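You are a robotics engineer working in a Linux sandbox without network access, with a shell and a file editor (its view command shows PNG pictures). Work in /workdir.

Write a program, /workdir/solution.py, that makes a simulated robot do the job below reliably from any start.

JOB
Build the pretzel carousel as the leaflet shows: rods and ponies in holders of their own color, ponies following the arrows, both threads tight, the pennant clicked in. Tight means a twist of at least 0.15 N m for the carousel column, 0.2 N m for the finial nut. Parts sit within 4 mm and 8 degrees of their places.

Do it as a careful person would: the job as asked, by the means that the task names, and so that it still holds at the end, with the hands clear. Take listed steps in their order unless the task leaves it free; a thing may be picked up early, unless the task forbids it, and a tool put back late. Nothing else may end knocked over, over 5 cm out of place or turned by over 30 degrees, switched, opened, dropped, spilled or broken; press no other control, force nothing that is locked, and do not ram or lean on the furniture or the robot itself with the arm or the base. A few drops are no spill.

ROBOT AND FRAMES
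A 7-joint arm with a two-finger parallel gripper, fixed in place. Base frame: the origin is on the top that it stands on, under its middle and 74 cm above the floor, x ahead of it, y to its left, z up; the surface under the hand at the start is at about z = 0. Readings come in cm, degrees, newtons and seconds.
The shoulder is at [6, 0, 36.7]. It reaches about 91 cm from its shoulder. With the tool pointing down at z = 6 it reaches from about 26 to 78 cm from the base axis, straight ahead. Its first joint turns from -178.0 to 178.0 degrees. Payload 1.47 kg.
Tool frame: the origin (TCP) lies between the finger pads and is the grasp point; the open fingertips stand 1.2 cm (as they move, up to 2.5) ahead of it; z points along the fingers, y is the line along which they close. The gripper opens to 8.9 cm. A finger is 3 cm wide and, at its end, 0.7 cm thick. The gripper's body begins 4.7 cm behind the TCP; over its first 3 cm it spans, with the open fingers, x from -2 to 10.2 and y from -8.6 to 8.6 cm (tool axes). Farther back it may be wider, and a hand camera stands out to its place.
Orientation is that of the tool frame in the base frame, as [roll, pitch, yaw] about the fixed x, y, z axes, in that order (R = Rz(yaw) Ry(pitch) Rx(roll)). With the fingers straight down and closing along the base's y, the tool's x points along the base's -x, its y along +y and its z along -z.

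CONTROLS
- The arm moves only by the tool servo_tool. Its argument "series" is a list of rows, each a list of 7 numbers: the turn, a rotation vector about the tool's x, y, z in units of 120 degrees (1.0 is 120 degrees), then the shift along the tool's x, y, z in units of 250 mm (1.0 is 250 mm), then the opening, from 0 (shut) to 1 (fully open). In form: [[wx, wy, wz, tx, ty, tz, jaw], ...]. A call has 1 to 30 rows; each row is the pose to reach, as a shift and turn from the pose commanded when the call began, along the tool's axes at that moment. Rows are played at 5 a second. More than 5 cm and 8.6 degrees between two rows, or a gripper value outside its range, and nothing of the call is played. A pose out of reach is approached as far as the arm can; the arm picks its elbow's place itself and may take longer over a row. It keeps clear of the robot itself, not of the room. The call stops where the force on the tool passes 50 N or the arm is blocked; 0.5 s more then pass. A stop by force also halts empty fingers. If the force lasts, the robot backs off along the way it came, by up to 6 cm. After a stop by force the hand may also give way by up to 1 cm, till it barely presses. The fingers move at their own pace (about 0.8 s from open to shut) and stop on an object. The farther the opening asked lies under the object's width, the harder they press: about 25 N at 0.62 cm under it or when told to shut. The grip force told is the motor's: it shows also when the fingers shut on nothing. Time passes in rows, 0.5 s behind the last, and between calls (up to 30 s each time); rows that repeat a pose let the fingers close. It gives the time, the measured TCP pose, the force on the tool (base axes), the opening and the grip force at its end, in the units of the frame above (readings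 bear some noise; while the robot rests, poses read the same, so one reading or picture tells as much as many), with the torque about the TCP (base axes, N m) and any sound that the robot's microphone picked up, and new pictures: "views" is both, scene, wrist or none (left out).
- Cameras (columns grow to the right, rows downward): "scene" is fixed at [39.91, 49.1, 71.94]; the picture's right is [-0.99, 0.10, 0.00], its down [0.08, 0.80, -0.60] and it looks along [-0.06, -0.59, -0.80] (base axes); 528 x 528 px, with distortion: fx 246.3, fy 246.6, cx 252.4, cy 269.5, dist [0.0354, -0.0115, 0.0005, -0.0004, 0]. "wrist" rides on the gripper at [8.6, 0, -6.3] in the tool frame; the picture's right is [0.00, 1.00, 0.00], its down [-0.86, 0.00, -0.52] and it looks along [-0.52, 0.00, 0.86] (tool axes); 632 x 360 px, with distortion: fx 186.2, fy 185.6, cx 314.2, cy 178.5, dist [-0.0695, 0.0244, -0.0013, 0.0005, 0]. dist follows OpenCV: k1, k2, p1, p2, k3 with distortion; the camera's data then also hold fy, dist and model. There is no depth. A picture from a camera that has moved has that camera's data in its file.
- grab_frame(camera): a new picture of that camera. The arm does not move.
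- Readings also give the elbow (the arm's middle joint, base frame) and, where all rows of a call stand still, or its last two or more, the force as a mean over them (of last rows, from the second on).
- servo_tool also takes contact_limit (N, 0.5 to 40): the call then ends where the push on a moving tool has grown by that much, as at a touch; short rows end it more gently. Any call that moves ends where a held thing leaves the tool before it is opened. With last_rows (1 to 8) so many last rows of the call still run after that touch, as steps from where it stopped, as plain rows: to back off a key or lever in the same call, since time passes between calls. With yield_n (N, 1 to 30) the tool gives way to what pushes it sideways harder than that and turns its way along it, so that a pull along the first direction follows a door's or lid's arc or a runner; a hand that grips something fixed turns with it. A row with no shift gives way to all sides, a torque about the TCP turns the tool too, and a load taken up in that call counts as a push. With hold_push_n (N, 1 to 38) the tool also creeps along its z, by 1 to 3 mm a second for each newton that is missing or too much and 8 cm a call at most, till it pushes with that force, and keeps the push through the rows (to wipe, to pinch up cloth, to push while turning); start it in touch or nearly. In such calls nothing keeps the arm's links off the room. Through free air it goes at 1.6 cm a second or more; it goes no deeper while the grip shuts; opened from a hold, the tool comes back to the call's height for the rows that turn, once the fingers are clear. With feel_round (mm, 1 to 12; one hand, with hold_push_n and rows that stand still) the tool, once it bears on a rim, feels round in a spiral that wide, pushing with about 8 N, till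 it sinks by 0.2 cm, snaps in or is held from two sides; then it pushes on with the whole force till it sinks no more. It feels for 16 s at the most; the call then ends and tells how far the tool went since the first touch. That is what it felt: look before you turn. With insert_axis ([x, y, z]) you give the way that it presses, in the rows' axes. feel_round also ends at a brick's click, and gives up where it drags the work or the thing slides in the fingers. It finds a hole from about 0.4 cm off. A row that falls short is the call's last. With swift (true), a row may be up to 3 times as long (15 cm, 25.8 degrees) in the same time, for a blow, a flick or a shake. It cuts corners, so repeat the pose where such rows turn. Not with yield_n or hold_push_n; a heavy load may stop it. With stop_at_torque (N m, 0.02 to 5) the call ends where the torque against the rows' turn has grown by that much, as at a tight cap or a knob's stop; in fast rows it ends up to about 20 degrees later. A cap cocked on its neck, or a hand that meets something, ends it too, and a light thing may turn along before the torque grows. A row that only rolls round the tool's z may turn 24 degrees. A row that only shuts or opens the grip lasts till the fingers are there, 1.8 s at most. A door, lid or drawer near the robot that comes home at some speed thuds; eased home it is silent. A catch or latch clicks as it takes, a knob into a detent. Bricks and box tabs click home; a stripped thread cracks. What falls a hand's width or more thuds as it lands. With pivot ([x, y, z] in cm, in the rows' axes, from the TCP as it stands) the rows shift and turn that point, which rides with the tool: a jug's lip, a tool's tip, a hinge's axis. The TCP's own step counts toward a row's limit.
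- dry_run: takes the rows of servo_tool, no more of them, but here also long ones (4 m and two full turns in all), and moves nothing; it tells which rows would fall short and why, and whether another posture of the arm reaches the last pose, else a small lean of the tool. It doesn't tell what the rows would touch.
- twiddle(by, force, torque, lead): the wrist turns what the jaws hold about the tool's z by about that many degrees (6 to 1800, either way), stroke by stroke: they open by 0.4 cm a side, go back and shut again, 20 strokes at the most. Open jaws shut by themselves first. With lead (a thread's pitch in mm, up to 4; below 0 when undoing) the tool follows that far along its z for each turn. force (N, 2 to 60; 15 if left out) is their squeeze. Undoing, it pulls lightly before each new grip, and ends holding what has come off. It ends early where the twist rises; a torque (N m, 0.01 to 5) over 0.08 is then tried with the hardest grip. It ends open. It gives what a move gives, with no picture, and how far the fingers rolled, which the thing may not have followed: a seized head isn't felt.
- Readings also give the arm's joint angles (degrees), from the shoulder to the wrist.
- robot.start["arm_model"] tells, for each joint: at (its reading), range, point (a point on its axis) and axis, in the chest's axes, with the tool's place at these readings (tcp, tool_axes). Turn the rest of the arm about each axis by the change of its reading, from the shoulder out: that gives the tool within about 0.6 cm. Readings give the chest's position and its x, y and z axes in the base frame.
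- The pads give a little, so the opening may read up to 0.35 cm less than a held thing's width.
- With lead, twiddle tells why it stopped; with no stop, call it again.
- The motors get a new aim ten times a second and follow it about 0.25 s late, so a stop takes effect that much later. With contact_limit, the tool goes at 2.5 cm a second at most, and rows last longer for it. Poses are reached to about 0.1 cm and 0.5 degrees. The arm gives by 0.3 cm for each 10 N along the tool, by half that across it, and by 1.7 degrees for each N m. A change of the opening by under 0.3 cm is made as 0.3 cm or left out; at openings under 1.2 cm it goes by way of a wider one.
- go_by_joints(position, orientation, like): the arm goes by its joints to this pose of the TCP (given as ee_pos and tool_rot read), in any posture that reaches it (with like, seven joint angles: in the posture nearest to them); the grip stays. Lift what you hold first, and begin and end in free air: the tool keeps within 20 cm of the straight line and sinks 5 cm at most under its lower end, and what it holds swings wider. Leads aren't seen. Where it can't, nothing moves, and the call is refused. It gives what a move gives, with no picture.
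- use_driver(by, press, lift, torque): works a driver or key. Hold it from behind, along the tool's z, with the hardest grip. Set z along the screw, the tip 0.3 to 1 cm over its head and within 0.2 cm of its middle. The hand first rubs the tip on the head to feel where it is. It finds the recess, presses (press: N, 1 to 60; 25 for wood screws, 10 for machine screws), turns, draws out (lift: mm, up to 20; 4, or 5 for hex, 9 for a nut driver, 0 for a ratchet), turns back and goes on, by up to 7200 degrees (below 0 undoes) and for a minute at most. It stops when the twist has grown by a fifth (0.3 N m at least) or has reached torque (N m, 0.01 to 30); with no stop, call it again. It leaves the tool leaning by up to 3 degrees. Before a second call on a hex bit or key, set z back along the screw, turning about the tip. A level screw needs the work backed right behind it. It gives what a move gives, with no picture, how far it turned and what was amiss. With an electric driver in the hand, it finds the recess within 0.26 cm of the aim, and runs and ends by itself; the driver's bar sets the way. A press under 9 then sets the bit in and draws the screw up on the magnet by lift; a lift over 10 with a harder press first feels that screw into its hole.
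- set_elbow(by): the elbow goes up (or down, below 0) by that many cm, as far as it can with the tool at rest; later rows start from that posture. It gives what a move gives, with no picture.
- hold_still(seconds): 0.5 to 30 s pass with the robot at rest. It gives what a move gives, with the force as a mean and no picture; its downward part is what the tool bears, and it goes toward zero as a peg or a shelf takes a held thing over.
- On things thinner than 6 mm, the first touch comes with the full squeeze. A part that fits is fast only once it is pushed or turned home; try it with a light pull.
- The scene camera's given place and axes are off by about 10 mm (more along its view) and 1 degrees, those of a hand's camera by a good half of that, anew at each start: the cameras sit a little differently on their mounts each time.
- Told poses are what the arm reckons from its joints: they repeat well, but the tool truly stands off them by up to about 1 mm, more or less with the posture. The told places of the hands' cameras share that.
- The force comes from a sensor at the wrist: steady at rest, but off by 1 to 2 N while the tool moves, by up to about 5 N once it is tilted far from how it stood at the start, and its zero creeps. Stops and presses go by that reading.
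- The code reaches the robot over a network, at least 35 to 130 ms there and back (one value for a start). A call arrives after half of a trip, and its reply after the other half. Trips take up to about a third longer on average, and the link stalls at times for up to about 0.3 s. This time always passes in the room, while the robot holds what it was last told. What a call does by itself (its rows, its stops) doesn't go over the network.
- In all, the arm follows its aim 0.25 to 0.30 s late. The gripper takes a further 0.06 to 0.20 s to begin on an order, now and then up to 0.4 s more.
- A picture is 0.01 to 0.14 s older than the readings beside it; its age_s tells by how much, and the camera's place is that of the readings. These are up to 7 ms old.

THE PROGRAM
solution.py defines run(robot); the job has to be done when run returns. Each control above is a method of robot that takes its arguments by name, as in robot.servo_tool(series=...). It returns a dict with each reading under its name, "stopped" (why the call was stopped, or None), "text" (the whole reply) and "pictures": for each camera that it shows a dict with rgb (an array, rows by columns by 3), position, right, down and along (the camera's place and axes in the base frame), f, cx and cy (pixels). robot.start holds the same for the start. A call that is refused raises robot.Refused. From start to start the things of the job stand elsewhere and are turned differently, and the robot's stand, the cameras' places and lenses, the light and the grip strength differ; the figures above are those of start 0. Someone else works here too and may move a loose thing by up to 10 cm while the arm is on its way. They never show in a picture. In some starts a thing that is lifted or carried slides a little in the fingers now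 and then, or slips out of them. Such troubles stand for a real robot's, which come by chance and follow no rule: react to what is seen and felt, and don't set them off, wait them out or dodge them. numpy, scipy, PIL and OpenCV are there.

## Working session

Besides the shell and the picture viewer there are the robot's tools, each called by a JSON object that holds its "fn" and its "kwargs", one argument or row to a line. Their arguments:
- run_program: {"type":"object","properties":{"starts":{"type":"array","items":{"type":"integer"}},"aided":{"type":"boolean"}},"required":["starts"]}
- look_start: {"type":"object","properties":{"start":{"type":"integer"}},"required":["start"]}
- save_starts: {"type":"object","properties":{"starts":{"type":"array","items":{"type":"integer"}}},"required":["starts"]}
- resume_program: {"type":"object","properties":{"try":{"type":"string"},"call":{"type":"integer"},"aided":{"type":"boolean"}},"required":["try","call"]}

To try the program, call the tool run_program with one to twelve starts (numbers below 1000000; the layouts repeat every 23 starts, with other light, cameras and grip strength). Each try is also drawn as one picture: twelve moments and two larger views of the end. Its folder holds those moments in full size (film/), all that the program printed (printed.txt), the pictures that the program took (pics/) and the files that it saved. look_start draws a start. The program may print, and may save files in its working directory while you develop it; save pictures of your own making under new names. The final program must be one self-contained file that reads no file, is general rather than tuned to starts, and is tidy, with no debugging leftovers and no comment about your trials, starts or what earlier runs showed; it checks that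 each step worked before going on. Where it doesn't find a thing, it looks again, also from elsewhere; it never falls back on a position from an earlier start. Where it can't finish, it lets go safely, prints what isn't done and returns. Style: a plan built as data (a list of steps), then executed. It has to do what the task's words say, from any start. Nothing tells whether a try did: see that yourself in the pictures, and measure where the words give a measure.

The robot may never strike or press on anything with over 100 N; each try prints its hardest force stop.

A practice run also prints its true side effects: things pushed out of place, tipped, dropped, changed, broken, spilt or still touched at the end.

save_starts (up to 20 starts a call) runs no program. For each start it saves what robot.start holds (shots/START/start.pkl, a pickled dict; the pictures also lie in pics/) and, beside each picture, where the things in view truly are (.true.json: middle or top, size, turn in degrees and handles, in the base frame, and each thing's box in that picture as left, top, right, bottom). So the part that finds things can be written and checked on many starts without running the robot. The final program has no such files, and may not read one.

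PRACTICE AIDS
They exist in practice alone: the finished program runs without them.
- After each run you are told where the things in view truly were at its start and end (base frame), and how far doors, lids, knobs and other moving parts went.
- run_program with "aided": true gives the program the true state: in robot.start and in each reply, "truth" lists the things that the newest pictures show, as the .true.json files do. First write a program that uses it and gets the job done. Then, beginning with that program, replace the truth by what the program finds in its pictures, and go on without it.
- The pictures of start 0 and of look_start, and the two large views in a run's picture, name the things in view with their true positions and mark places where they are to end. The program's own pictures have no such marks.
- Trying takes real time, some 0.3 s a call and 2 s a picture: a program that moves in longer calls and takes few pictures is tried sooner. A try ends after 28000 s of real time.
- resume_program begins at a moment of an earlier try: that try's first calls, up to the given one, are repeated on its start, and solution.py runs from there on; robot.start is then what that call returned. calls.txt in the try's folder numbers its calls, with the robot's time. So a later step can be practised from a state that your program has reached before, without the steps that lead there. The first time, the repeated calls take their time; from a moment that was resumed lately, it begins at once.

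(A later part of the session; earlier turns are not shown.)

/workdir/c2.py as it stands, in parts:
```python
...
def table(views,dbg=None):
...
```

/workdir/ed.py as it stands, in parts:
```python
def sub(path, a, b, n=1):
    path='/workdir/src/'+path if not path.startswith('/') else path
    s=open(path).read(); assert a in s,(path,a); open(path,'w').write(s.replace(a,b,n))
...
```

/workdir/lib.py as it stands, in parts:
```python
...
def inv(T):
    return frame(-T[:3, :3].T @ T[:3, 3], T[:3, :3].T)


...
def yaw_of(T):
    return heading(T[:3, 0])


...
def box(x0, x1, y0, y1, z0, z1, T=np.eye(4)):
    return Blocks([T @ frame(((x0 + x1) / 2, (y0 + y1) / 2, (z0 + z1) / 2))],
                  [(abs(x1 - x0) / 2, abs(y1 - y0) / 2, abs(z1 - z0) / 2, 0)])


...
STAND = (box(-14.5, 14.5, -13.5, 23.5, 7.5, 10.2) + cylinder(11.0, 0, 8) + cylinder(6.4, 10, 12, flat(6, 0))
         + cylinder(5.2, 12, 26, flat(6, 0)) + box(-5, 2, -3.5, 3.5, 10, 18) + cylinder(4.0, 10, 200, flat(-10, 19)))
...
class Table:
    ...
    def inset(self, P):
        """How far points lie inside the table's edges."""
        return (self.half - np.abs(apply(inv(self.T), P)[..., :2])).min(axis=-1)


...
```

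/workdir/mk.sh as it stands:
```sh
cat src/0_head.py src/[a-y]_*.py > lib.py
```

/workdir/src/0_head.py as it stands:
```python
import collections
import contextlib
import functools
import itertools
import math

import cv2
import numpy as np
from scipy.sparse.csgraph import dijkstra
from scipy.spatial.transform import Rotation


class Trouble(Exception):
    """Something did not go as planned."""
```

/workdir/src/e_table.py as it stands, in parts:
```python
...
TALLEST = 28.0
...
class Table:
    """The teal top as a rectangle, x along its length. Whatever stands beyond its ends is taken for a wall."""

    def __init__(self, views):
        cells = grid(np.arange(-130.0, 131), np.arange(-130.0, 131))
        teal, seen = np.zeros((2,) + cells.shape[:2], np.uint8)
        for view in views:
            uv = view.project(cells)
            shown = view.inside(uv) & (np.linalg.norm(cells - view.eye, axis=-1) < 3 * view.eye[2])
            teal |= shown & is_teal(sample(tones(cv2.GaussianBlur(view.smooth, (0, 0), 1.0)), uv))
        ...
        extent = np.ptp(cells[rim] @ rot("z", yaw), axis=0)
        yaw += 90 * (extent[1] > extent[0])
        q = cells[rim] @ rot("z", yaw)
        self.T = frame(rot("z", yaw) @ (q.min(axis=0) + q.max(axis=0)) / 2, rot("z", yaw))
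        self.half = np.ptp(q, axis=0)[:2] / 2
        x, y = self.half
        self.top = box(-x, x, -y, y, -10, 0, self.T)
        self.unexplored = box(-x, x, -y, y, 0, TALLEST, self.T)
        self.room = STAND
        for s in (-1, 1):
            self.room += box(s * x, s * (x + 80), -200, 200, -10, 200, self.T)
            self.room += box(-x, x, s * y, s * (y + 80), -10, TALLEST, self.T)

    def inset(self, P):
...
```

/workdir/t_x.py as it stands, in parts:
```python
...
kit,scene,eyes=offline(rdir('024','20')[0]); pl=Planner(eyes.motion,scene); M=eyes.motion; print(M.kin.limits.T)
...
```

```bash
cd /workdir/src && cat m_plan.py p_kit.py; cd ..; cat dev.py dv.py t_plan.py t_x.py t_why.py solution.py ed.py
```

```text
# ---------------------------------------------------------------- choosing grips

# 'path' runs from the tool's pose at the thing by way of the gate, where the load is free, into the open.
Stance = collections.namedtuple("Stance", "path posture turn")
Move = collections.namedtuple("Move", "cost grip seat stances")

# Costs: of a move that needs no second thought, of a new grip, of shifting the base, of a step that can't be done.
EASY, REGRIP, SHIFT, NO_WAY = 8.0, 4.0, 3.0, 100.0


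class Stances:
    """The ways to hold a thing at one place, by grip and turn. They are worked out only as far as they matter."""

    def __init__(self, planner, thing, grips, seat=None, near=None):
        self.motion, self.thing = planner.motion, thing
        self.blocks = planner.scene.obstacles(thing.family())
        self.lift = (seat or thing.seat or Seat(None, None)).lift
        self.spins = bool(seat and seat.spins)
        places = [(turn, seat_pose(seat, turn)) for turn in seat.turns] if seat else [(0, thing.T)]
        known, self.ways = {}, []
        self.index = np.zeros((len(grips), len(places)), int)
        for (i, grip), (j, (turn, T)) in itertools.product(enumerate(grips), enumerate(places)):
            key = (grip.opening, *np.round((T @ grip.pose)[:3].ravel() + 1e-4, 2))
            if key not in known:
                known[key] = len(self.ways)
                self.ways.append((grip, T))
            self.index[i, j] = known[key]
        self.turns = [turn for turn, _ in places]
        self.postures = [sorted(((strain + (0 if near is None else norm(q - near) / 150), q) for strain, q in options),
                                key=lambda option: option[0])
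                         for options in self.motion.postures([T @ grip.pose for grip, T in self.ways])]
        self.cost = np.array([options[0][0] if options else np.inf for options in self.postures])
        self.cramp, self.paths = {}, {}

    def work_out(self, k):
        """Takes way k one stage further; tells whether it was already worked out in full."""
        if k in self.paths:
            return True
        if k not in self.cramp:
            self.cramp[k] = self.crampedness(*self.ways[k])
        else:
            path = self.way_out(*self.ways[k], self.postures[k][0][1])
            if path:
                self.paths[k] = path
            else:
                del self.postures[k][0]
        self.cost[k] = self.postures[k][0][0] + self.cramp[k] if self.postures[k] else np.inf
        return False

    def crampedness(self, grip, T):
        tool, own = T @ grip.pose, self.thing.shape.blocks.moved(T)
        fingers = moved_balls(tool, np.r_[finger_balls(grip.opening), finger_balls(grip.width)])
        palm = np.r_[palm_balls(grip.opening), palm_balls(grip.width)]
        finger_gap, palm_gap = self.blocks.gap(fingers), self.blocks.gap(moved_balls(tool, palm))
        if self.spins:
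            palm_gap = min(self.blocks.gap(moved_balls(tool @ flat(0, 0, turn), palm)) for turn in range(0, 360, 20)) - 0.6
        palm_gap = min(palm_gap, own.gap(moved_balls(tool, palm)) + 0.2)
        if finger_gap < 0.1 or palm_gap < 0.4:
            return np.inf
        return 2 * max(0, 1 - finger_gap / 0.6) + 2 * max(0, 1 - palm_gap / 1.5)

    def way_out(self, grip, T, q):
        """The path and its last posture, if it is free both for the open hand and for the loaded one."""
        tool = T @ grip.pose
        load = moved_balls(inv(grip.pose), self.thing.shape.balls)
        empty, shut, loaded = hand_balls(grip.opening), hand_balls(grip.width), hand_balls(grip.width, load)
        around = self.blocks + self.thing.shape.blocks.moved(T)
        rise = [shifted(tool, h * UP) for h in np.linspace(0, self.lift, math.ceil(self.lift / 1.2) + 1)]
        outward = (tool[:3, 3] - self.motion.kin.shoulder) * (1, 1, 0)
        handier = outward / norm(outward) * np.sign(45 - norm(outward))

        def free(posture, riders, margin):
            return (self.motion.spare(posture, padded(empty, margin), around) > 0
                    and self.motion.spare(posture, padded(riders, margin), self.blocks) > 0)

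        for direction in (UP, -tool[:3, 2], 0.8 * UP + 0.6 * handier, 0.6 * UP + 0.8 * handier):
            poses = rise + [shifted(rise[-1], s * direction) for s in np.arange(1.2, 20, 1.2)]
            passed = []
            for k, (pose, posture) in enumerate(zip(poses, self.motion.along(q, poses))):
                if not free(posture, loaded if k >= len(rise) else shut, 0.05):
                    break
                passed.append((pose, posture))
                if lowest(pose, loaded) > CRUISE and k >= len(rise) and free(posture, loaded, TRAVEL_MARGIN):
                    break
            if len(passed) < len(rise):
                return None
            for pose, posture in passed[:len(rise) - 1:-1]:
                if free(posture, loaded, TRAVEL_MARGIN):
                    return [tool, rise[-1], pose], posture
        return None

    def best(self):
        """For each grip, its cheapest way so far."""
        return self.index[np.arange(len(self.index)), self.cost[self.index].argmin(axis=1)]

    def stance(self, i, k):
        return Stance(*self.paths[k], self.turns[list(self.index[i]).index(k)])


def cheapest(grips, seat, *places):
    """The cheapest grip that serves at all the places, or None."""
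    while grips:
        ways = [place.best() for place in places]
        total = np.array([grip.cost for grip in grips]) + sum(place.cost[k] for place, k in zip(places, ways))
        i = int(np.argmin(total))
        if not np.isfinite(total[i]):
            break
        if all(place.work_out(k[i]) for place, k in zip(places, ways)):
            return Move(total[i], grips[i], seat, [place.stance(i, k[i]) for place, k in zip(places, ways)])
    return None


@contextlib.contextmanager
def in_thought(things):
    """Lets things be moved in the scene, and puts them back afterwards."""
    before = [(thing.local, thing.host, thing.rest, thing.seat) for thing in things]
    try:
        yield
    finally:
        for thing, state in zip(things, before):
            thing.put(*state)


def grips_for(thing, rest, seat):
    """The grips on a thing that lies that way; where it is to be spun, only those along its axis."""
    return [grip for grip in thing.shape.rests[rest].grips if grip.pose[2, 2] < -0.999 or not seat.spins]


class Planner:
    """Chooses how to take a thing to its seat, if need be by way of another place."""

    def __init__(self, motion, scene):
        self.motion, self.scene = motion, scene

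    def hold(self, thing, grips, seat=None, near=None):
        """How to hold a thing at a seat, or where it is."""
        return cheapest(grips, seat, Stances(self, thing, grips, seat, near))

    def transfer(self, thing, seat, near=None):
        grips = grips_for(thing, thing.rest, seat)
        return cheapest(grips, seat, Stances(self, thing, grips, near=near), Stances(self, thing, grips, seat))

    def stopovers(self, thing, rest):
        """Seats where a thing can be put down for a new grip; each way round counts as one where that matters."""
        if rest != "upright" or not thing.berths:
            return list(itertools.islice(self.scene.spots(thing, self.motion.kin.shoulder, rest), 4))
        free = [seat for seat in thing.berths if not any(norm(other.T[:3, 3] - seat_pose(seat)[:3, 3]) < 1
                                                         for other in self.scene.others([thing, seat.host]))]
        free.sort(key=lambda seat: abs(norm((seat_pose(seat)[:3, 3] - self.motion.kin.shoulder)[:2]) - 45))
        return free if len(thing.shape.turns) > 1 else [seat._replace(turns=(t,)) for seat in free for t in seat.turns]

    def next_move(self, thing, seat, near=None, stops=2):
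        """The first move toward the seat, with a cost for the whole way; None if there is no way."""
        best = self.transfer(thing, seat, near)
        if stops and not best and not (self.hold(thing, grips_for(thing, "upright", seat), seat)
                                       and self.hold(thing, thing.shape.rests[thing.rest].grips)):
            return None
        for rest in ["upright", thing.rest][:min(stops, 1 + (thing.rest != "upright"))]:
            for stopover in self.stopovers(thing, rest):
                if best and best.cost < (EASY if best.seat is seat else EASY + REGRIP):
                    return best
                first = self.transfer(thing, stopover, near)
                if not first:
                    continue
                with in_thought([thing]):
                    second = self.next_move(thing.settle(stopover, first.stances[1].turn), seat, stops=rest != "upright")
                if second and (not best or max(first.cost, second.cost) + REGRIP < best.cost):
                    best = first._replace(cost=max(first.cost, second.cost) + REGRIP)
        return best

    def toil(self, plan, seats_only=False, enough=np.inf):
        """How much harder than easy the plan would be, as the scene stands."""
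        total = 0.0
        with in_thought([step.thing for step in plan]):
            for _, _, thing, seat in plan:
                if total < enough and not seats_only:
                    move = self.next_move(thing, seat)
                    total += max(0, move.cost - EASY - REGRIP * (move.seat is not seat)) if move else NO_WAY
                elif total < enough and (seat.spins or thing.shape is PONY):
                    move = self.hold(thing, grips_for(thing, "upright", seat), seat)
                    total += max(0, move.cost - EASY / 2) if move else NO_WAY
                thing.settle(seat, seat.turns[0])
        return total

    def better_site(self, base, plan):
        """A seat for the base at which the plan is much easier than where it stands, or None."""
        least = self.toil(plan, seats_only=True) - SHIFT
        sites = [Seat(None, base.T)] + list(itertools.islice(self.scene.spots(base, self.motion.kin.shoulder), 14))
        ranked = []
        for site, turn in itertools.product(sites, (0, 20, -20)):
            if least > 0 and sum(cost < 1 for cost, _ in ranked) < 3:
                with in_thought([base]):
                    base.settle(site, turn)
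                    ranked.append((self.toil(plan, True, least), site._replace(turns=(turn,))))
        ranked = [site for cost, site in sorted(ranked, key=lambda rank: int(rank[0])) if cost < least]
        best, least = None, self.toil(plan) - SHIFT if ranked else 0
        for site in ranked[:4]:
            if least > 0 and self.transfer(base, site):
                with in_thought([base]):
                    base.settle(site, site.turns[0])
                    cost = self.toil(plan, enough=least)
                if cost < least:
                    best, least = site, cost - SHIFT
        return best


# ---------------------------------------------------------------- the kit and the plan

# Steps of one stage may be taken in any order; 'skill' is the method of Job that carries a step out.
Step = collections.namedtuple("Step", "stage skill thing seat")


class Kit:
    """The things of the job, each in its holder. 'ride' is 0 where the arrows run counter-clockwise, else 180."""

    def __init__(self):
        self.base, self.column, self.guide = Thing("base", BASE), Thing("column", COLUMN), Thing("rod guide", GUIDE)
        self.canopy, self.nut = Thing("canopy", CANOPY), Thing("finial nut", NUT)
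        self.rack, self.tray = Thing("rod rack", RACK), Thing("pony tray", TRAY)
        self.leaflet, self.peg_block = Thing("leaflet", LEAFLET), Thing("peg block", PEG_BLOCK)
        sockets = [Seat(self.rack, T, ROUND, 2.6, 1.8) for T in SOCKETS]
        stalls = [Seat(self.tray, T, (0, 180), 1.6, 1.1) for T in STALLS]
        self.rods = [Thing("rod", ROD, "candy", sockets).settle(seat) for seat in sockets]
        self.ponies = [Thing("pony", PONY, "paint", stalls).settle(seat) for seat in stalls]
        socket = Seat(self.rack, PENNANT_SOCKET, ROUND, 1.8, 1.0)
        self.pennant = Thing("pennant", PENNANT, None, [socket]).settle(socket)
        self.loose = [self.base, self.leaflet, self.canopy, self.rack, self.tray, self.guide, self.peg_block,
                      self.column, self.nut]
        self.ride = 0


def make_plan(kit, shoulder):
    """The leaflet's steps. Rods and ponies go to holders of their own colour, those at a handy distance first."""
    def on_column(height, lift, depth, turns=ROUND, spins=False):
        return Seat(kit.base, flat(0, 0, 0, height), turns, lift, depth, spins)

    def matched(parts, holders):
        for part in sorted(parts, key=lambda part: abs(norm((part.T[:3, 3] - shoulder)[:2]) - 45)):
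            yield part, holders.pop([colour for colour, _ in holders].index(part.colour))[1]

    colours = [colour for colour, _ in kit.base.marks]
    cups = [(colour, Seat(kit.base, T, ROUND, 9.3, 1.6)) for colour, T in zip(colours[:6], CUPS)]
    slots = [(colour, Seat(kit.base, T, (kit.ride,), 2.0, 1.1)) for colour, T in zip(colours[6:], SLOTS)]
    return ([Step(2, "screw_on", kit.column, on_column(3.1, 1.8, 0.8, spins=True)),
             Step(3, "seat", kit.guide, on_column(10.4, 10.3, 1.2, GUIDE.turns))]
            + [Step(4, "seat", rod, seat) for rod, seat in matched(kit.rods, cups)]
            + [Step(5, "seat", pony, seat) for pony, seat in matched(kit.ponies, slots)]
            + [Step(6, "seat", kit.canopy, on_column(13.0, 7.7, 1.2)),
               Step(7, "screw_on", kit.nut, on_column(19.65, 1.0, 0.8, spins=True)),
               Step(8, "click_in", kit.pennant, on_column(20.6, 1.8, 0.9))])


# development wrapper: logs every call and keeps every picture
import sys; sys.path.insert(0,'/workdir')
import pickle, time, numpy as np
SKIP=('time','ee_pos','tool_rot','contact_force','torque','gripper_width','gripper_force','joint angles','elbow','chest position','chest axes',"joints allow a turn about the tool's z of",'stops so far','mean force','hardest press of base, trunk or arm so far')
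def P(*a):
    with open('log.txt','a') as f: print(*a,file=f)
class Spy:
    def __init__(s,r): s.r=r; s.start=r.start; s.Refused=r.Refused; s.last=r.start; s.n=0; s.calls=0; s.truth=None
    def __getattr__(s,name):
        def f(**k):
            s.calls+=1
            try: l=getattr(s.r,name)(**k)
            except s.Refused as e: P(s.calls,name,'REFUSED',e); raise
            if name=='grab_frame':
                d=dict(l['pictures'][k['camera']]); d.update(ee_pos=s.last['ee_pos'],tool_rot=s.last['tool_rot'],w=s.last['gripper_width'],q=s.last['joint angles'],truth=l.get('truth'))
                s.truth=l.get('truth'); pickle.dump(d,open('p%03d.pkl'%s.n,'wb')); P(s.calls,'pic p%03d'%s.n); s.n+=1
                return l
            o={a:(np.round(b,2).tolist() if not isinstance(b,str) else b) for a,b in k.items() if a not in('series','views','position','orientation','like')}
            q=np.array(l['joint angles']); ex=''
            if 'like' in k: ex='dq %.0f'%np.abs(q-k['like']).max()
            elif 'series' in k: ex='n%d d%.2f dq3 %.0f'%(len(k['series']),25*np.linalg.norm(k['series'][-1][3:6]),q[2]-s.last['joint angles'][2])
            P(s.calls,name[:5],o or '',ex,'t',l['time'],l['ee_pos'],l['tool_rot'],'F',l['contact_force'],'T',l['torque'],'w',l['gripper_width'],'q',[round(x) for x in q])
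            t=[x for x in l['text'].split('\n') if x.split(':')[0] not in SKIP]
            if t: P('   ',[x.replace('the force on the tool changed by as much as was asked','TOUCH').split('; the commanded')[0] for x in t])
            s.last=l
            return l
        return f
import sys; sys.path.insert(0,'/workdir')
import pickle,glob,time
from lib import *
import geo
np.set_printoptions(precision=2,suppress=True,linewidth=170)
def rpy(r): return Rotation.from_euler('xyz',r,degrees=True).as_matrix()
def pview(path,mount=np.eye(4)):
    p=pickle.load(open(path,'rb')); v=View(p,mount,hand_blocks(p['w']).moved(frame(p['ee_pos'],rpy(p['tool_rot'])))); v.pic=p; return v
def rdir(run,st=''): return sorted(glob.glob(f'/workdir/runs/{run}_start{st or "*"}'))
def true_things(truth):
    out=[]
    for t in truth:
        n=t['name']; c=np.array(t['centre']); z0=t['foot_top_z'][0]
        sh={'base':BASE,'guide':GUIDE,'rod':ROD,'pony':PONY,'canopy':CANOPY,'column':COLUMN,'nut':NUT}.get(n.split()[-1])
        if sh is None: continue
        th=Thing(n,sh,n.split()[0] if sh in(ROD,PONY) else None)
        if sh is COLUMN and t['tilt']>45: th.put(flat(c[0],c[1],t['yaw'])@flat(-8.54,0)@sh.rests['lying'].pose)
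        else: th.put(flat(c[0],c[1],t['yaw'],z0))
        out.append(th)
    return out
def overlay(things,v,size=400,hiders=Blocks(),pad=8,label=''):
    P,uv,n=seen_outline(things,v,hiders)
    if not len(uv): return np.zeros((size,size,3),np.uint8)
    m=(uv.min(0)+uv.max(0))/2; h=np.ptp(uv,axis=0).max()/2+pad; k=size/2/h
    M=np.array([[k,0,size/2-k*m[0]],[0,k,size/2-k*m[1]]])
    im=cv2.warpAffine(v.rgb.astype(np.uint8)[:,:,::-1],M,(size,size),flags=cv2.INTER_CUBIC)
    for q in uv: cv2.circle(im,tuple(np.round((M@[*q,1])*16).astype(int)),14,(0,0,255),-1,cv2.LINE_AA,4)
    cv2.putText(im,label,(3,14),0,.5,(0,255,255))
    return im
def sheet(ims,c=4):
    ims=list(ims)
    while len(ims)%c: ims.append(ims[0]*0)
    cv2.imwrite('/workdir/v/a.png',np.vstack([np.hstack(ims[i:i+c]) for i in range(0,len(ims),c)]))
def true_holders(th):
    rods=[t for t in th if t.shape is ROD]; pk=np.mean([t.T[:3,3] for t in rods if t.colour=='pink'],0); wh=np.mean([t.T[:3,3] for t in rods if t.colour=='white'],0)
    c=(pk+wh)/2+(wh-pk)/11.4*(-1.9); rack=Thing('rack',RACK).put(flat(c[0],c[1],heading(pk-wh)-90))
    po=[t for t in th if t.shape is PONY]; c=np.mean([t.T[:3,3] for t in po],0); tray=Thing('tray',TRAY).put(flat(c[0],c[1],yaw_of(po[0].T)))
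    return rack,tray
def full_truth(st):
    T=geo.truth(st%23); o={}
    for t in T: o[(t['name'],tuple(np.round(t['centre'],0)))]=t
    return list(o.values())
import sys; sys.path.insert(0,'/workdir')
from dv import *
def offline(d):
    """scene from the six survey pictures of a run folder"""
    st=pickle.load(open(d+'/start.pkl','rb')); f=d+'/stock.pkl'
    import os
    V=[pview(p) for p in sorted(glob.glob(d+'/p0*.pkl'))[:6]]
    class R: start=st
    scene=Scene(Table(V)); eyes=Eyes(Mover(Arm(R),Motion(st),scene)); kit=Kit()
    if os.path.exists(f):
        S,m=pickle.load(open(f,'rb'))
        for v in V: v.T=v.told@m
        for t,(T,rest) in zip(kit.loose,S): t.put(T,rest=rest); scene.things+=t.family()
        scene.explored=True
    else:
        eyes.arm.slide=lambda *a:0; eyes.survey=lambda *a:V
        eyes.take_stock(kit); pickle.dump(([(t.T,t.rest) for t in kit.loose],eyes.mount),open(f,'wb'))
    eyes.read_colours(kit,V)
    tp=[t for t in true_things(full_truth(int(d.split('start')[1]))) if t.shape is PONY][0]
    for p in kit.ponies:
        if turn_between(p.T,tp.T)>90: p.local=p.local@flat(0,0,180)
    kit.pennant.local=kit.pennant.seat.pose@flat(0,0,180)@PENNANT_SAG
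    return kit,scene,eyes
def lean(T): return np.degrees(np.arcsin(-T[2,0]))
if __name__=='__main__':
  for a in sys.argv[1:]:
    d=rdir(*a.split(':'))[0]; kit,scene,eyes=offline(d); pl=Planner(eyes.motion,scene); sh=eyes.motion.kin.shoulder
    out=[]; t0=time.time(); plan=make_plan(kit,sh); r0=norm((kit.base.T[:3,3]-sh)[:2])
    site=pl.better_site(kit.base,plan)
    if site: out.append('SITE moved %.0f'%norm((seat_pose(site)-kit.base.T)[:3,3])); kit.base.settle(site,site.turns[0])
    for s in plan:
        m=pl.next_move(s.thing,s.seat)
        if not m or m.cost>2.5: out.append(s.thing.name[-3:]+(' --' if not m else ' %.1f%s'%(m.cost,'' if m.seat is s.seat else '*')))
        s.thing.settle(s.seat,s.seat.turns[0])
    print(a,'r%.0f>%.0f %.0fs'%(r0,norm((kit.base.T[:3,3]-sh)[:2]),time.time()-t0),'|'.join(out),flush=True)
import sys; sys.argv=sys.argv[:1]
from t_why import *
kit,scene,eyes=offline(rdir('024','20')[0]); pl=Planner(eyes.motion,scene); M=eyes.motion; print(M.kin.limits.T)
plan=make_plan(kit,M.kin.shoulder); b=kit.base
site=next(scene.spots(b,M.kin.shoulder)); b.settle(site)
for s in plan:
    if s.thing.shape is PONY:
        G=[g for g in s.thing.shape.rests['upright'].grips]
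        m=pl.hold(s.thing,G,s.seat); T=seat_pose(s.seat); out=heading(T[:3,3]-b.T[:3,3])
        print('rel %.0f'%wrap(out-heading(b.T[:3,3]-M.kin.shoulder)),m and (round(m.cost,1),round(lean(T@m.grip.pose)),m.stances[0].posture.round()))
        if not m:
            for g in G[:22]:
                tool=T@g.pose; B=scene.obstacles([s.thing])
                if abs(lean(tool))>10 and tool[:3,2]@(T[:3,3]-b.T[:3,3])<0:
                    pal=moved_balls(tool,np.r_[palm_balls(g.opening),palm_balls(g.width)]); print('  ',round(lean(tool)),len(M.postures([tool])[0]),'%.2f'%B.gap(pal),min(scene.others([s.thing]),key=lambda t:t.blocks().gap(pal)),end=';')
            print()
    s.thing.settle(s.seat,0)
from t_plan import *
def why(pl,thing,seat,grips):
    S=Stances(pl,thing,grips,seat); C=collections.defaultdict(collections.Counter)
    for k,(g,T) in enumerate(S.ways):
        key=(g.width,round(lean(T@g.pose)))
        if not S.postures[k]: C[key]['ik']+=1; continue
        tool=T@g.pose
        if not np.isfinite(S.crampedness(g,T)):
            f=S.blocks.gap(moved_balls(tool,np.r_[finger_balls(g.opening),finger_balls(g.width)])); p=S.blocks.gap(moved_balls(tool,palm_balls(g.opening)))
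            C[key]['fing' if f<0.1 else 'palm' if p<0.4 else 'own/spin']+=1; continue
        if C[key]['OK']>1: continue
        while np.isfinite(S.cost[k]) and not S.work_out(k): pass
        if k in S.paths: C[key]['OK']+=1; continue
        own=thing.shape.blocks.moved(T).gap(moved_balls(tool,hand_balls(g.opening)))
        C[key]['ownfinger' if own<0.05 else 'path']+=1
    return ' '.join('%s%s'%(k,{a:b for a,b in v.items() if b}) for k,v in C.items()).replace("'",'')
for a in sys.argv[1:]:
    run,st,n=a.split(':'); kit,scene,eyes=offline(rdir(run,st)[0]); pl=Planner(eyes.motion,scene); sh=eyes.motion.kin.shoulder
    plan=make_plan(kit,sh)
    for s in plan[:int(n)]: s.thing.settle(s.seat,s.seat.turns[0])
    s=plan[int(n)]; t=s.thing; print(a,t,t.T[:3,3],'r %.0f'%norm((t.T[:3,3]-sh)[:2]),'leaflet gap %.1f stand %.1f room %.1f'%tuple(b.nearest(t.T[None,:3,3]+UP*5)[0] for b in (kit.leaflet.blocks(),STAND,scene.table.room)))
    print('  pick',why(pl,t,None,t.shape.rests[t.rest].grips))
    print('  seat',why(pl,t,s.seat,grips_for(t,"upright",s.seat)))
import sys; sys.path.insert(0,'/workdir')
from lib import *
import dev, pickle
def run(robot):
    pickle.dump(dict(robot.start),open('start.pkl','wb'))
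    r=dev.Spy(robot)
    scene=Scene(Table([View(p) for p in r.start["pictures"].values()]))
    eyes=Eyes(Mover(Arm(r),Motion(r.start),scene)); kit=Kit()
    views=eyes.take_stock(kit)
    try: eyes.study(kit,views)
    finally:
        pickle.dump(dict(things=[(t.name,t.colour,t.T) for t in scene.things],mount=eyes.mount,table=(scene.table.T,scene.table.half),marks=kit.base.marks),open('scene.pkl','wb'))
def sub(path, a, b, n=1):
    path='/workdir/src/'+path if not path.startswith('/') else path
    s=open(path).read(); assert a in s,(path,a); open(path,'w').write(s.replace(a,b,n))
def between(path, a, b, new):
    path='/workdir/src/'+path
    s=open(path).read(); i=s.index(a); j=s.index(b,i) if b else len(s); open(path,'w').write(s[:i]+new+s[j:])
```

```bash
cd /workdir && sh mk.sh && time python t_x.py 2>&1 | cut -c1-600
```

```text
[[-175. -116. -175.   -3. -175.  -95. -175.]
 [ 175.  118.  175.  181.  175.  178.  175.]]
rel -123 None
   -45 8 -3.56 pink rod;   -30 9 -1.45 column;   -15 9 -2.43 column;   15 10 -1.32 white rod;   -38 8 -2.42 pink rod;   -22 8 -1.05 column;   -15 9 -1.59 column;   15 9 -2.58 white rod;   30 9 -3.53 rod guide;   45 7 -4.10 rod guide;   22 8 -3.10 pink rod;   38 7 -3.87 rod guide;
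rel -63 None
   -45 4 -4.97 yellow pony;   -30 5 -2.82 column;   -15 9 -2.43 column;   15 10 -1.32 pink rod;   -38 4 -3.91 pink rod;   -22 7 -1.68 column;   -15 10 -1.59 column;   15 10 -4.46 pink rod;   30 7 -5.52 yellow pony;   45 7 -6.15 yellow pony;   22 9 -5.04 yellow pony;   38 7 -5.90 yellow pony;
rel -3 (np.float64(0.7), 22, array([-48.,  38.,   0.,  82.,   1.,  81.,   2.]))
rel 57 (np.float64(0.7), 22, array([-34.,  27.,   0., 101., -16.,  69., -35.]))
rel 117 (np.float64(0.7), 22, array([-30.,   3.,   0., 138., -35.,  40., -72.]))
rel 177 (np.float64(1.6), -38, array([-39.,  -6.,   0., 173.,  18., -26.,  -6.]))
real	0m1.925s
user	0m2.032s
sys	0m0.079s
```

```bash
cd /workdir && cat t_map.py; cat >> t_x.py <<'E'
print(scene.table.half,scene.table.T[:3,3],yaw_of(scene.table.T),b.T[:3,3],scene.table.inset(b.T[:3,3]))
E
python t_x.py | tail -1; ls runs/024_start20 | head -30
```

```text
from t_plan import *
def draw(kit,scene,sh,extra=(),label=''):
    P=apply(scene.table.T,grid(np.arange(-66,66,.33),np.arange(-48,48,.33))); B=scene.table.room+bulk(scene.others())
    H=np.zeros(P.shape[:2])
    for z in (0.3,2,5,8,12,20,27): H[B.nearest(P.reshape(-1,3)+z*UP).reshape(H.shape)<0]=z+3
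    im=cv2.applyColorMap(np.uint8(H*8),cv2.COLORMAP_VIRIDIS).transpose(1,0,2)[::-1].copy()
    def px(p): q=apply(inv(scene.table.T),p); return int((q[0]+66)/.33),int((48-q[1])/.33)
    for r in (30,60): cv2.circle(im,px(sh),int(r/.33),(255,255,255),1)
    for k,p in enumerate(extra): cv2.putText(im,str(k),px(p),0,.35,(0,0,255))
    cv2.putText(im,label,(20,14),0,.5,(0,0,0)); return im
if __name__=='__main__':
    ims=[]
    for a in sys.argv[1:]:
        kit,scene,eyes=offline(rdir(*a.split(':'))[0]); sh=eyes.motion.kin.shoulder
        ims.append(draw(kit,scene,sh,[s.pose[:3,3] for s in itertools.islice(scene.spots(kit.base,sh),14)],a))
    sheet(ims,3)
[59.4 39.6] [36.5  1.5  0. ] 135.0 [ 37.2  -33.71   0.  ] 15.195959492893326
calls.txt
film
film.png
log.txt
p000.pkl
p001.pkl
p002.pkl
p003.pkl
p004.pkl
p005.pkl
pics
printed.txt
solution.py
start.pkl
stock.pkl
```

```bash
cd /workdir && python t_map.py 024:20 025:0 025:6
```

```text
(no output)
```

View /workdir/v/a.png

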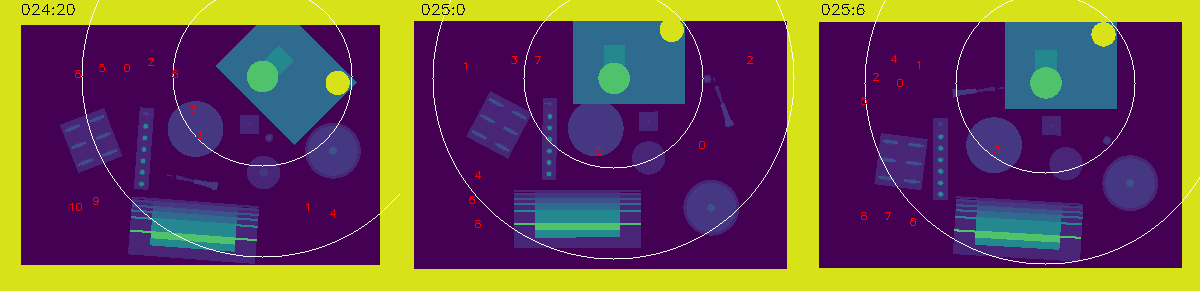

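```bash
cd /workdir && ls shots/20/pics && python -c "
import cv2,numpy as np,glob
ims=[cv2.resize(cv2.imread(glob.glob(f'shots/{s}/pics/*scene.png')[0]),(400,400)) for s in (20,0,6,43,2,14)]
cv2.imwrite('v/a.png',np.vstack([np.hstack(ims[:3]),np.hstack(ims[3:])]))"
```

```text
000_scene.json
000_scene.png
000_scene.true.json
000_wrist.json
000_wrist.png
000_wrist.true.json
```

View /workdir/v/a.png

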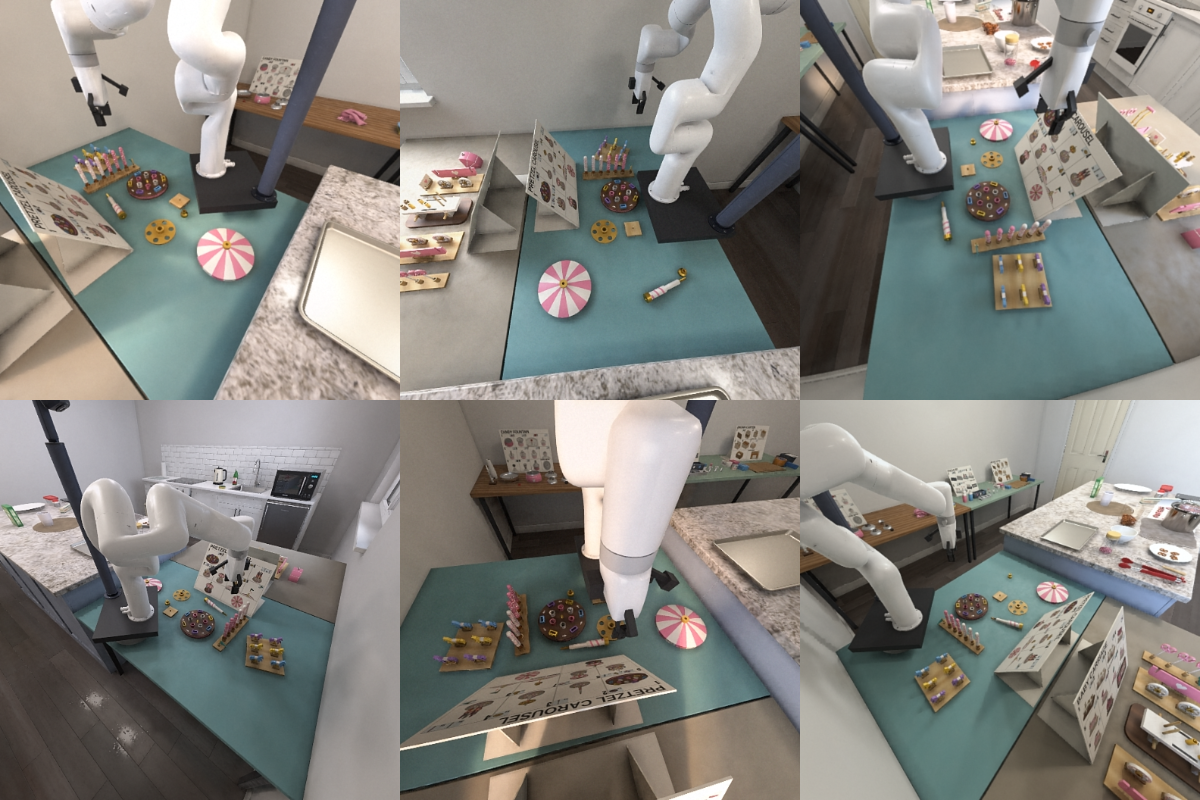

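```bash
cd /workdir && python - <<'E'
from ed import *
sub('e_table.py','''        self.room = STAND
        for s in (-1, 1):
            self.room += box(s * x, s * (x + 80), -200, 200, -10, 200, self.T)
            self.room += box(-x, x, s * y, s * (y + 80), -10, TALLEST, self.T)
''','''        far = -np.sign(inv(self.T)[1, 3])
        self.room = STAND + box(-x, x, far * y, far * (y + 80), -10, TALLEST, self.T)
        for s in (-1, 1):
            self.room += box(s * x, s * (x + 80), -200, 200, -10, 200, self.T)
''')
sub('e_table.py','''Whatever stands beyond its ends is taken for a wall."""''','''Its ends count as walls, its far side as a full bench."""''')
E
sh mk.sh; (python t_plan.py 024:20 025:0 025:2 025:6 & python t_plan.py 024:37 024:29 025:1 025:3 025:4; wait)
```

```text
024:20 r28>46 27s SITE moved 32|umn 6.4*|nut 6.8*
024:37 r32>32 43s SITE moved 0|umn 6.7*|ony 7.1*|ony 5.6|ony 5.8*|ony 5.8*|ant 4.1
025:0 r18>36 46s SITE moved 35|umn 6.8*|ony 3.7|ony 3.0
024:29 r27>47 33s SITE moved 41|umn 6.0*
025:1 r38>38 10s umn 7.7*|ony 4.5|ony 5.7*
025:2 r34>51 27s SITE moved 43|umn 6.4*|nut 3.6
025:3 r38>38 9s umn 6.6*|ony 4.5|ony 5.4|ony 2.5|ony 3.5
025:4 r39>39 14s umn 5.4*|ony 6.3*|ony 6.3*|ony 6.2*|ony 6.5*|ant 3.0
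025:6 r27>48 30s SITE moved 41|umn 6.0*
```

```bash
cd /workdir && wc xl.py && cat xl.py | cut -c1-220; ls runs | tr '\n' ' ' | cut -c1-1500; tail -30 runs/021*/solution.py | cut -c1-220
```

```text
  62  253 3616 xl.py
import sys; sys.path.insert(0,'/workdir')
import pickle
from lib import *
def P(*a):
    with open('log.txt','a') as f: print(*a,file=f)
def rpy(r): return Rotation.from_euler('xyz',r,degrees=True).as_matrix()
SKIP=('time','ee_pos','tool_rot','contact_force','torque','gripper_width','gripper_force','joint angles','elbow','chest position','chest axes',"joints allow a turn about the tool's z of",'stops so far','mean force','hard
class A:
    def __init__(s,robot):
        import geo
        s.r=robot; s.last=robot.start; s.jaw=min(1,s.last['gripper_width']/8.9); s.K=Kinematics(robot.start if 'arm_model' in robot.start else geo.start(0))
    @property
    def p(s): return np.array(s.last['ee_pos'])
    @property
    def R(s): return rpy(s.last['tool_rot'])
    @property
    def T(s): return frame(s.p,s.R)
    def call(s,name,tag='',**k):
        l=s.last=getattr(s.r,name)(**k)
        P(name[:5],tag,'t',l['time'],l['ee_pos'],l['tool_rot'],'F',l['contact_force'],'T',l['torque'],'w',l['gripper_width'],l['gripper_force'],'q',[round(x) for x in l['joint angles']])
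        t=[x for x in s.last['text'].split('\n') if x.split(':')[0] not in SKIP]
        if t: P('   ',[x.replace('the force on the tool changed by as much as was asked','TOUCH').split('; the commanded')[0] for x in t])
        return s.last
    def move(s,T,jaw=None,step=4.,hold=1,views='none',tag='',turn=8.,**k):
        if jaw is not None: s.jaw=jaw
        while True:
            D=inv(s.T)@T; d=D[:3,3]; w=Rotation.from_matrix(D[:3,:3]).as_rotvec(degrees=True)
            n=int(max(1,np.ceil(np.linalg.norm(d)/step),np.ceil(np.linalg.norm(w)/turn)))
            m=min(n,30-hold)
            rows=[[*(w*i/n/120),*(d*i/n/25),s.jaw] for i in range(1,m+1)]
            rows+=[rows[-1]]*hold
            s.call('servo_tool',tag,series=[[float(x) for x in r] for r in rows],views=views if m==n else 'none',**k)
            if m==n or s.last['stopped']: return s.last
    def by(s,d,**k): return s.move(shifted(s.T,d),**k)
    def go(s,T,roll=0,tag=''):
        Q,ok=s.K.solve([T],roll)
        if not ok[0]: P('IK FAIL',T[:3,3])
        try:
            return s.call('go_by_joints',tag+' like %s'%np.round(Q[0]),position=[float(x) for x in T[:3,3]],orientation=[float(x) for x in Rotation.from_matrix(T[:3,:3]).as_euler('xyz',degrees=True)],like=[float(x) for x
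        except s.r.Refused as e: P('REFUSED',e,Q)
    def grip(s,cm,n=1,**k):
        s.jaw=cm/8.9
        return s.call('servo_tool','grip',series=[[0,0,0,0,0,0,s.jaw]]*n,views='none',**k)
    def snap(s,name,cam='wrist'):
        r=s.r.grab_frame(camera=cam)
        d=dict(r['pictures'][cam]); d['ee_pos']=s.last['ee_pos']; d['tool_rot']=s.last['tool_rot']; d['w']=s.last['gripper_width']; d['truth']=r.get('truth'); d['q']=s.last['joint angles']
        pickle.dump(d,open(name+'.pkl','wb'))
        return d
def campose(target,side,lean,dist):
    T=hand_pose((0,0,0),side,lean); R=T[:3,:3]
    T[:3,3]=np.array(target)-R@np.array([-0.5155,0,0.8569])*dist-R@np.array([8.6,0,-6.3])
    return T
def tr(a,name):
    r=a.r.grab_frame(camera='scene'); L=[t for t in r.get('truth',[]) if name in t['name']]
    for t in L: P('   TRUTH',t['name'],t['centre'],t['yaw'],t['tilt'],t['foot_top_z'])
    return L
def corner_pose(p,side,lean,w,inset=0.0):
    T=hand_pose(p,side,lean); return T@frame((-np.sign(lean)*(1.5-inset),0,-tip_reach(w)))
def tw(a,name):
    r=a.r.grab_frame(camera='wrist')
    for t in r.get('truth',[]):
        if name in t['name']: P('   TRUTH',t['name'],t['centre'],t['yaw'],t['tilt'],t['foot_top_z'])
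003_start19 004_start6 005_start21 006_start6 007_start21 008_start21 009_start21 010_start21 011_start21 012_start21 013_start21 014_start21 015_start21 016_start21 017_start21 018_start21 019_start21 020_start21 021_start21 024_start2 024_start20 024_start29 024_start3 024_start37 024_start41 024_start56 024_start7 025_start0 025_start1 025_start10 025_start11 025_start2 025_start3 025_start4 025_start5 025_start6 025_start7 025_start8 025_start9 
import sys; sys.path.insert(0,'/workdir')
from xl import *
def run(robot):
    a=A(robot); a.jaw=0
    for k in range(10):
        a.by((-0.05,0,-0.15),hold=2); tw(a,'penn')
        if a.last['contact_force'][2]>36 or 'click' in a.last['text']: P(a.last['text'],a.last.keys()); break
    a.snap('a5')
    a.by((0.2,0,0.8),hold=2); tw(a,'penn')
    for k in range(3): a.by((0,0,0.15),hold=2); tw(a,'penn')
```

```bash
cd /workdir && cat runs/02[01]*/log.txt | cut -c1-260 | tail -60
```

```text
servo  t 562.6 [22.78, 3.19, 9.2] [179.8, 23.3, 39.9] F [0.2, -0.1, -0.1] T [0.02, 0.01, -0.01] w 2.52 0.1 q [18, -4, 0, 170, -15, 36, -8]
servo  t 564.7 [22.82, 3.37, 6.14] [-179.7, 23.1, 40.1] F [-0.1, -0.2, 0.3] T [0.04, -0.03, 0.0] w 2.52 0.1 q [17, 6, 0, 168, -19, 28, -5]
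servo grip t 565.9 [22.79, 3.35, 6.14] [-179.7, 23.2, 40.1] F [0.1, -0.4, 0.1] T [0.05, -0.01, 0.0] w 0.6 27.0 q [17, 6, 0, 168, -19, 28, -5]
   TRUTH pennant [21.6, 2.3, 3.3] -140.0 7 [0.8, 5.7]
servo  t 567.4 [22.6, 3.27, 8.1] [-179.7, 23.0, 40.1] F [0.1, -0.4, 0.0] T [0.07, -0.01, -0.02] w 0.6 26.8 q [17, 0, 0, 170, -16, 33, -8]
servo  t 569.6 [22.55, 3.28, 32.1] [-179.8, 23.0, 40.1] F [-0.1, -0.1, -0.1] T [0.03, -0.02, 0.01] w 0.6 26.9 q [22, -43, 0, 152, -7, 93, -17]
   TRUTH pennant [21.3, 2.3, 29.2] -140.0 7 [26.8, 31.7]
go_by  like [  1.  15.   0. 100.   1.  95.   1.] t 572.4 [47.29, 1.26, 30.9] [-179.8, 30.1, 0.1] F [0.1, 0.1, 0.0] T [0.01, 0.01, 0.01] w 0.6 26.7 q [1, 15, 0, 100, 1, 95, 1]
servo  t 574.2 [47.54, 1.18, 27.19] [179.7, 29.9, -0.2] F [0.0, -0.1, -0.3] T [0.01, -0.01, 0.0] w 0.6 27.0 q [2, 18, 0, 103, 0, 89, 1]
   TRUTH pennant [45.6, 1.2, 24.5] -180.0 1 [22.3, 26.8]
servo IN t 576.0 [47.43, 1.26, 26.16] [179.7, 29.9, -0.2] F [-0.4, 0.3, 0.0] T [-0.02, -0.02, 0.02] w 0.6 26.9 q [2, 18, 0, 104, 0, 88, 1]
    ['stopped in row 5: TOUCH']
   TRUTH pennant [45.5, 1.3, 23.5] -180.0 1 [21.3, 25.8]
servo  t 577.2 [47.42, 1.24, 26.11] [179.6, 30.0, -0.2] F [-1.3, -0.1, 1.8] T [-0.02, 0.03, 0.01] w 0.6 26.5 q [2, 18, 0, 104, 0, 88, 1]
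   TRUTH pennant [45.5, 1.2, 23.5] -180.0 1 [21.2, 25.8]
servo  t 578.5 [47.37, 1.25, 25.89] [179.7, 30.0, -0.2] F [-1.0, -0.3, 0.0] T [0.01, -0.01, 0.0] w 0.6 26.4 q [2, 18, 0, 104, 0, 88, 1]
   TRUTH pennant [45.5, 1.2, 23.2] -180.0 1 [21.0, 25.5]
servo  t 579.7 [47.4, 1.24, 25.77] [179.6, 30.1, -0.2] F [-2.5, -0.8, 0.7] T [0.02, 0.08, -0.01] w 0.6 26.7 q [2, 18, 0, 104, 0, 88, 1]
   TRUTH pennant [45.5, 1.2, 23.1] -180.0 1 [20.9, 25.4]
servo  t 581.0 [47.4, 1.25, 25.57] [179.6, 30.1, -0.2] F [-2.5, -0.7, 0.1] T [-0.02, 0.15, 0.02] w 0.6 27.3 q [2, 18, 0, 104, 0, 87, 1]
   TRUTH pennant [45.5, 1.2, 22.9] -180.0 1 [20.7, 25.2]
servo  t 582.2 [47.41, 1.26, 25.51] [179.6, 30.1, -0.2] F [-3.2, -0.9, 1.6] T [0.0, 0.1, 0.01] w 0.6 26.6 q [2, 19, 0, 104, 0, 87, 1]
   TRUTH pennant [45.5, 1.2, 22.9] -180.0 1 [20.6, 25.2]
servo  t 583.5 [47.42, 1.26, 25.5] [179.6, 30.1, -0.2] F [-4.7, -1.0, 5.2] T [0.02, 0.15, 0.0] w 0.6 27.1 q [2, 19, 0, 104, 0, 87, 1]
   TRUTH pennant [45.5, 1.2, 22.9] -180.0 1 [20.6, 25.1]
servo  t 584.7 [47.42, 1.25, 25.49] [179.7, 30.1, -0.2] F [-5.9, -1.0, 7.9] T [0.02, 0.15, 0.01] w 0.6 26.6 q [2, 19, 0, 104, 0, 87, 1]
   TRUTH pennant [45.5, 1.2, 22.8] -180.0 1 [20.6, 25.1]
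servo  t 585.9 [47.42, 1.25, 25.47] [179.7, 30.1, -0.2] F [-6.8, -1.1, 10.1] T [0.04, 0.16, 0.01] w 0.6 27.0 q [2, 19, 0, 104, 0, 87, 1]
   TRUTH pennant [45.5, 1.2, 22.8] -180.0 1 [20.5, 25.1]
servo  t 587.2 [47.43, 1.22, 25.45] [179.7, 30.0, -0.1] F [-6.8, -0.8, 13.9] T [0.04, 0.2, 0.02] w 0.6 27.0 q [2, 18, 0, 105, 0, 87, 1]
   TRUTH pennant [45.5, 1.2, 22.8] -180.0 1 [20.5, 25.1]
servo  t 588.5 [47.43, 1.22, 25.44] [179.7, 30.0, -0.1] F [-7.3, -0.9, 16.5] T [0.07, 0.26, -0.01] w 0.6 26.7 q [2, 18, 0, 105, 0, 87, 1]
   TRUTH pennant [45.5, 1.2, 22.8] -180.0 1 [20.5, 25.1]
servo  t 589.7 [47.42, 1.22, 25.43] [179.7, 29.9, -0.1] F [-6.5, -0.3, 18.2] T [0.04, 0.23, 0.01] w 0.6 27.0 q [2, 18, 0, 105, 0, 87, 1]
   TRUTH pennant [45.5, 1.2, 22.8] -180.0 1 [20.5, 25.1]
servo  t 591.0 [47.37, 1.21, 25.3] [179.7, 30.0, -0.1] F [-7.5, 0.1, 21.0] T [0.0, 0.3, 0.03] w 0.6 26.9 q [2, 19, 0, 105, 0, 87, 1]
    ['heard: snap']
   TRUTH pennant [45.5, 1.2, 22.7] -180.0 1 [20.4, 25.0]
servo  t 592.2 [47.37, 1.22, 25.25] [179.7, 29.7, -0.2] F [-5.9, -1.0, 21.6] T [-0.01, 0.21, 0.02] w 0.6 26.4 q [2, 18, 0, 105, 0, 86, 1]
   TRUTH pennant [45.5, 1.2, 22.7] -180.0 1 [20.4, 25.0]
servo  t 593.4 [47.4, 1.21, 25.15] [179.6, 29.6, -0.2] F [-5.6, -1.3, 22.4] T [0.0, 0.2, 0.01] w 0.6 27.0 q [2, 18, 0, 105, 0, 86, 1]
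   TRUTH pennant [45.5, 1.2, 22.7] -180.0 1 [20.4, 25.0]
servo  t 594.7 [47.42, 1.22, 25.06] [179.7, 29.5, -0.2] F [-4.0, -0.8, 23.0] T [0.0, 0.15, 0.02] w 0.6 26.8 q [2, 18, 0, 105, 0, 86, 1]
   TRUTH pennant [45.5, 1.2, 22.7] -180.0 1 [20.4, 25.0]
servo  t 595.9 [47.43, 1.2, 24.93] [179.7, 29.3, -0.2] F [-2.4, -0.3, 22.4] T [0.0, 0.08, 0.03] w 0.6 26.8 q [2, 18, 0, 106, 0, 85, 1]
   TRUTH pennant [45.4, 1.2, 22.7] -180.0 1 [20.4, 25.0]
servo  t 597.2 [47.45, 1.22, 24.81] [179.8, 29.3, -0.1] F [-2.1, -0.3, 23.0] T [0.02, 0.17, 0.02] w 0.6 26.7 q [2, 18, 0, 106, 0, 85, 1]
   TRUTH pennant [45.4, 1.2, 22.7] -180.0 0 [20.4, 24.9]
servo  t 598.4 [47.43, 1.23, 24.67] [179.8, 29.2, -0.1] F [-1.0, -0.2, 23.4] T [0.06, 0.1, 0.0] w 0.6 26.8 q [2, 18, 0, 106, 0, 85, 1]
   TRUTH pennant [45.4, 1.2, 22.7] -180.0 0 [20.4, 24.9]
servo  t 599.7 [47.41, 1.24, 24.68] [179.7, 29.4, -0.2] F [1.2, -1.0, 5.2] T [0.03, -0.13, 0.02] w 0.6 26.8 q [2, 18, 0, 106, 0, 85, 1]
   TRUTH pennant [45.4, 1.2, 22.7] -180.0 0 [20.4, 24.9]
servo  t 601.0 [47.41, 1.24, 24.68] [179.7, 29.4, -0.2] F [1.9, -1.2, 3.3] T [0.04, -0.18, 0.02] w 0.6 27.2 q [2, 18, 0, 106, 0, 85, 1]
   TRUTH pennant [45.4, 1.2, 22.7] -180.0 0 [20.4, 24.9]
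servo  t 602.2 [47.39, 1.24, 24.68] [179.7, 29.3, -0.2] F [3.8, -1.0, -1.4] T [0.0, -0.24, 0.04] w 0.6 26.9 q [2, 18, 0, 106, 0, 85, 1]
   TRUTH pennant [45.4, 1.2, 22.7] -180.0 0 [20.4, 24.9]
servo  t 603.4 [47.36, 1.25, 24.68] [179.7, 29.4, -0.2] F [4.0, -0.6, -3.5] T [0.01, -0.26, 0.02] w 0.6 26.7 q [2, 18, 0, 106, 0, 85, 1]
   TRUTH pennant [45.3, 1.2, 22.7] -180.0 0 [20.4, 24.9]
```

```bash
cd /workdir && for r in 010 011 012 013 016 017 018; do echo "== $r"; grep -n -i -A2 "twidd\|feel\|TIGHT" runs/${r}_start21/log.txt | cut -c1-330 | head -9; done; tail -25 runs/013_start21/solution.py | cut -c1-200
```

```text
== 010
1:twidd  t 166.3 [47.06, 1.28, 16.23] [180.0, 0.4, -15.8] F [0.1, -0.4, 0.1] T [0.06, 0.02, -0.01] w 2.47 0.1 q [4, 6, -2, 140, 1, 34, 17]
2-    ['mean force: [-0.06, -0.43, 0.12]', 'fingers rolled: 376.0', 'strokes: 5', 'stopped: the twist at the wrist rose to the torque asked for']
3-   TRUTH carousel base [47.1, 1.3, 2.1] -136.0 0 [0.0, 4.2]
--
5:twidd  t 230.7 [47.1, 1.21, 16.14] [180.0, 0.8, 8.8] F [0.0, -0.2, -0.2] T [0.04, 0.01, -0.01] w 2.47 0.0 q [1, 6, 1, 140, 0, 34, -7]
6-    ['mean force: [-0.04, -0.25, -0.14]', 'fingers rolled: 504.0', 'strokes: 8', 'stopped: the twist at the wrist rose to the torque asked for']
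7-   TRUTH carousel base [47.1, 1.2, 2.1] -136.0 0 [0.0, 4.2]
== 011
== 012
== 013
== 016
== 017
== 018
16:servo feel t 357.1 [46.72, 1.31, 20.63] [179.9, -30.3, 0.2] F [-0.3, -0.4, 1.1] T [0.02, 0.0, 0.0] w 2.57 28.2 q [-9, -8, 9, 165, -9, -7, 9]
17-    ['the tool went since the first touch: [-0.33, -0.14, -3.08]', 'stopped in row 3: it sank and bears again, or is held from two sides']
18-   TRUTH striped canopy [47.1, 1.3, 15.9] 24.0 1 [12.8, 19.0]
--
31:twidd  t 439.2 [47.17, 1.19, 21.85] [179.7, 0.2, -150.7] F [0.3, 0.0, -0.1] T [0.02, 0.03, 0.01] w 4.15 0.1 q [-1, -2, 3, 138, 1, 43, 152]
32-    ['fingers rolled: 1050.0', 'strokes: 7']
33-   TRUTH carousel base [47.2, 1.2, 2.1] -136.0 0 [0.0, 4.2]
import sys; sys.path.insert(0,'/workdir')
from xl import *
def run(robot):
    a=A(robot); a.jaw=0
    a.grip(4.5); a.by((0,0,10))
    c=np.array([47.08,1.24,0])
    def G(side): return hand_pose(c+UP*8.3,side,35)@frame((0,0,-0.8))
    a.go(G(20)@frame((0,0,-9))@frame((2,0,0)))
    a.move(G(20),step=2,contact_limit=4)
    a.grip(0); a.snap('a'); a.snap('b','scene')
    for k in range(1,16):
        a.move(G(20-3*k),turn=1.6,hold=2); tr(a,'carousel')
```

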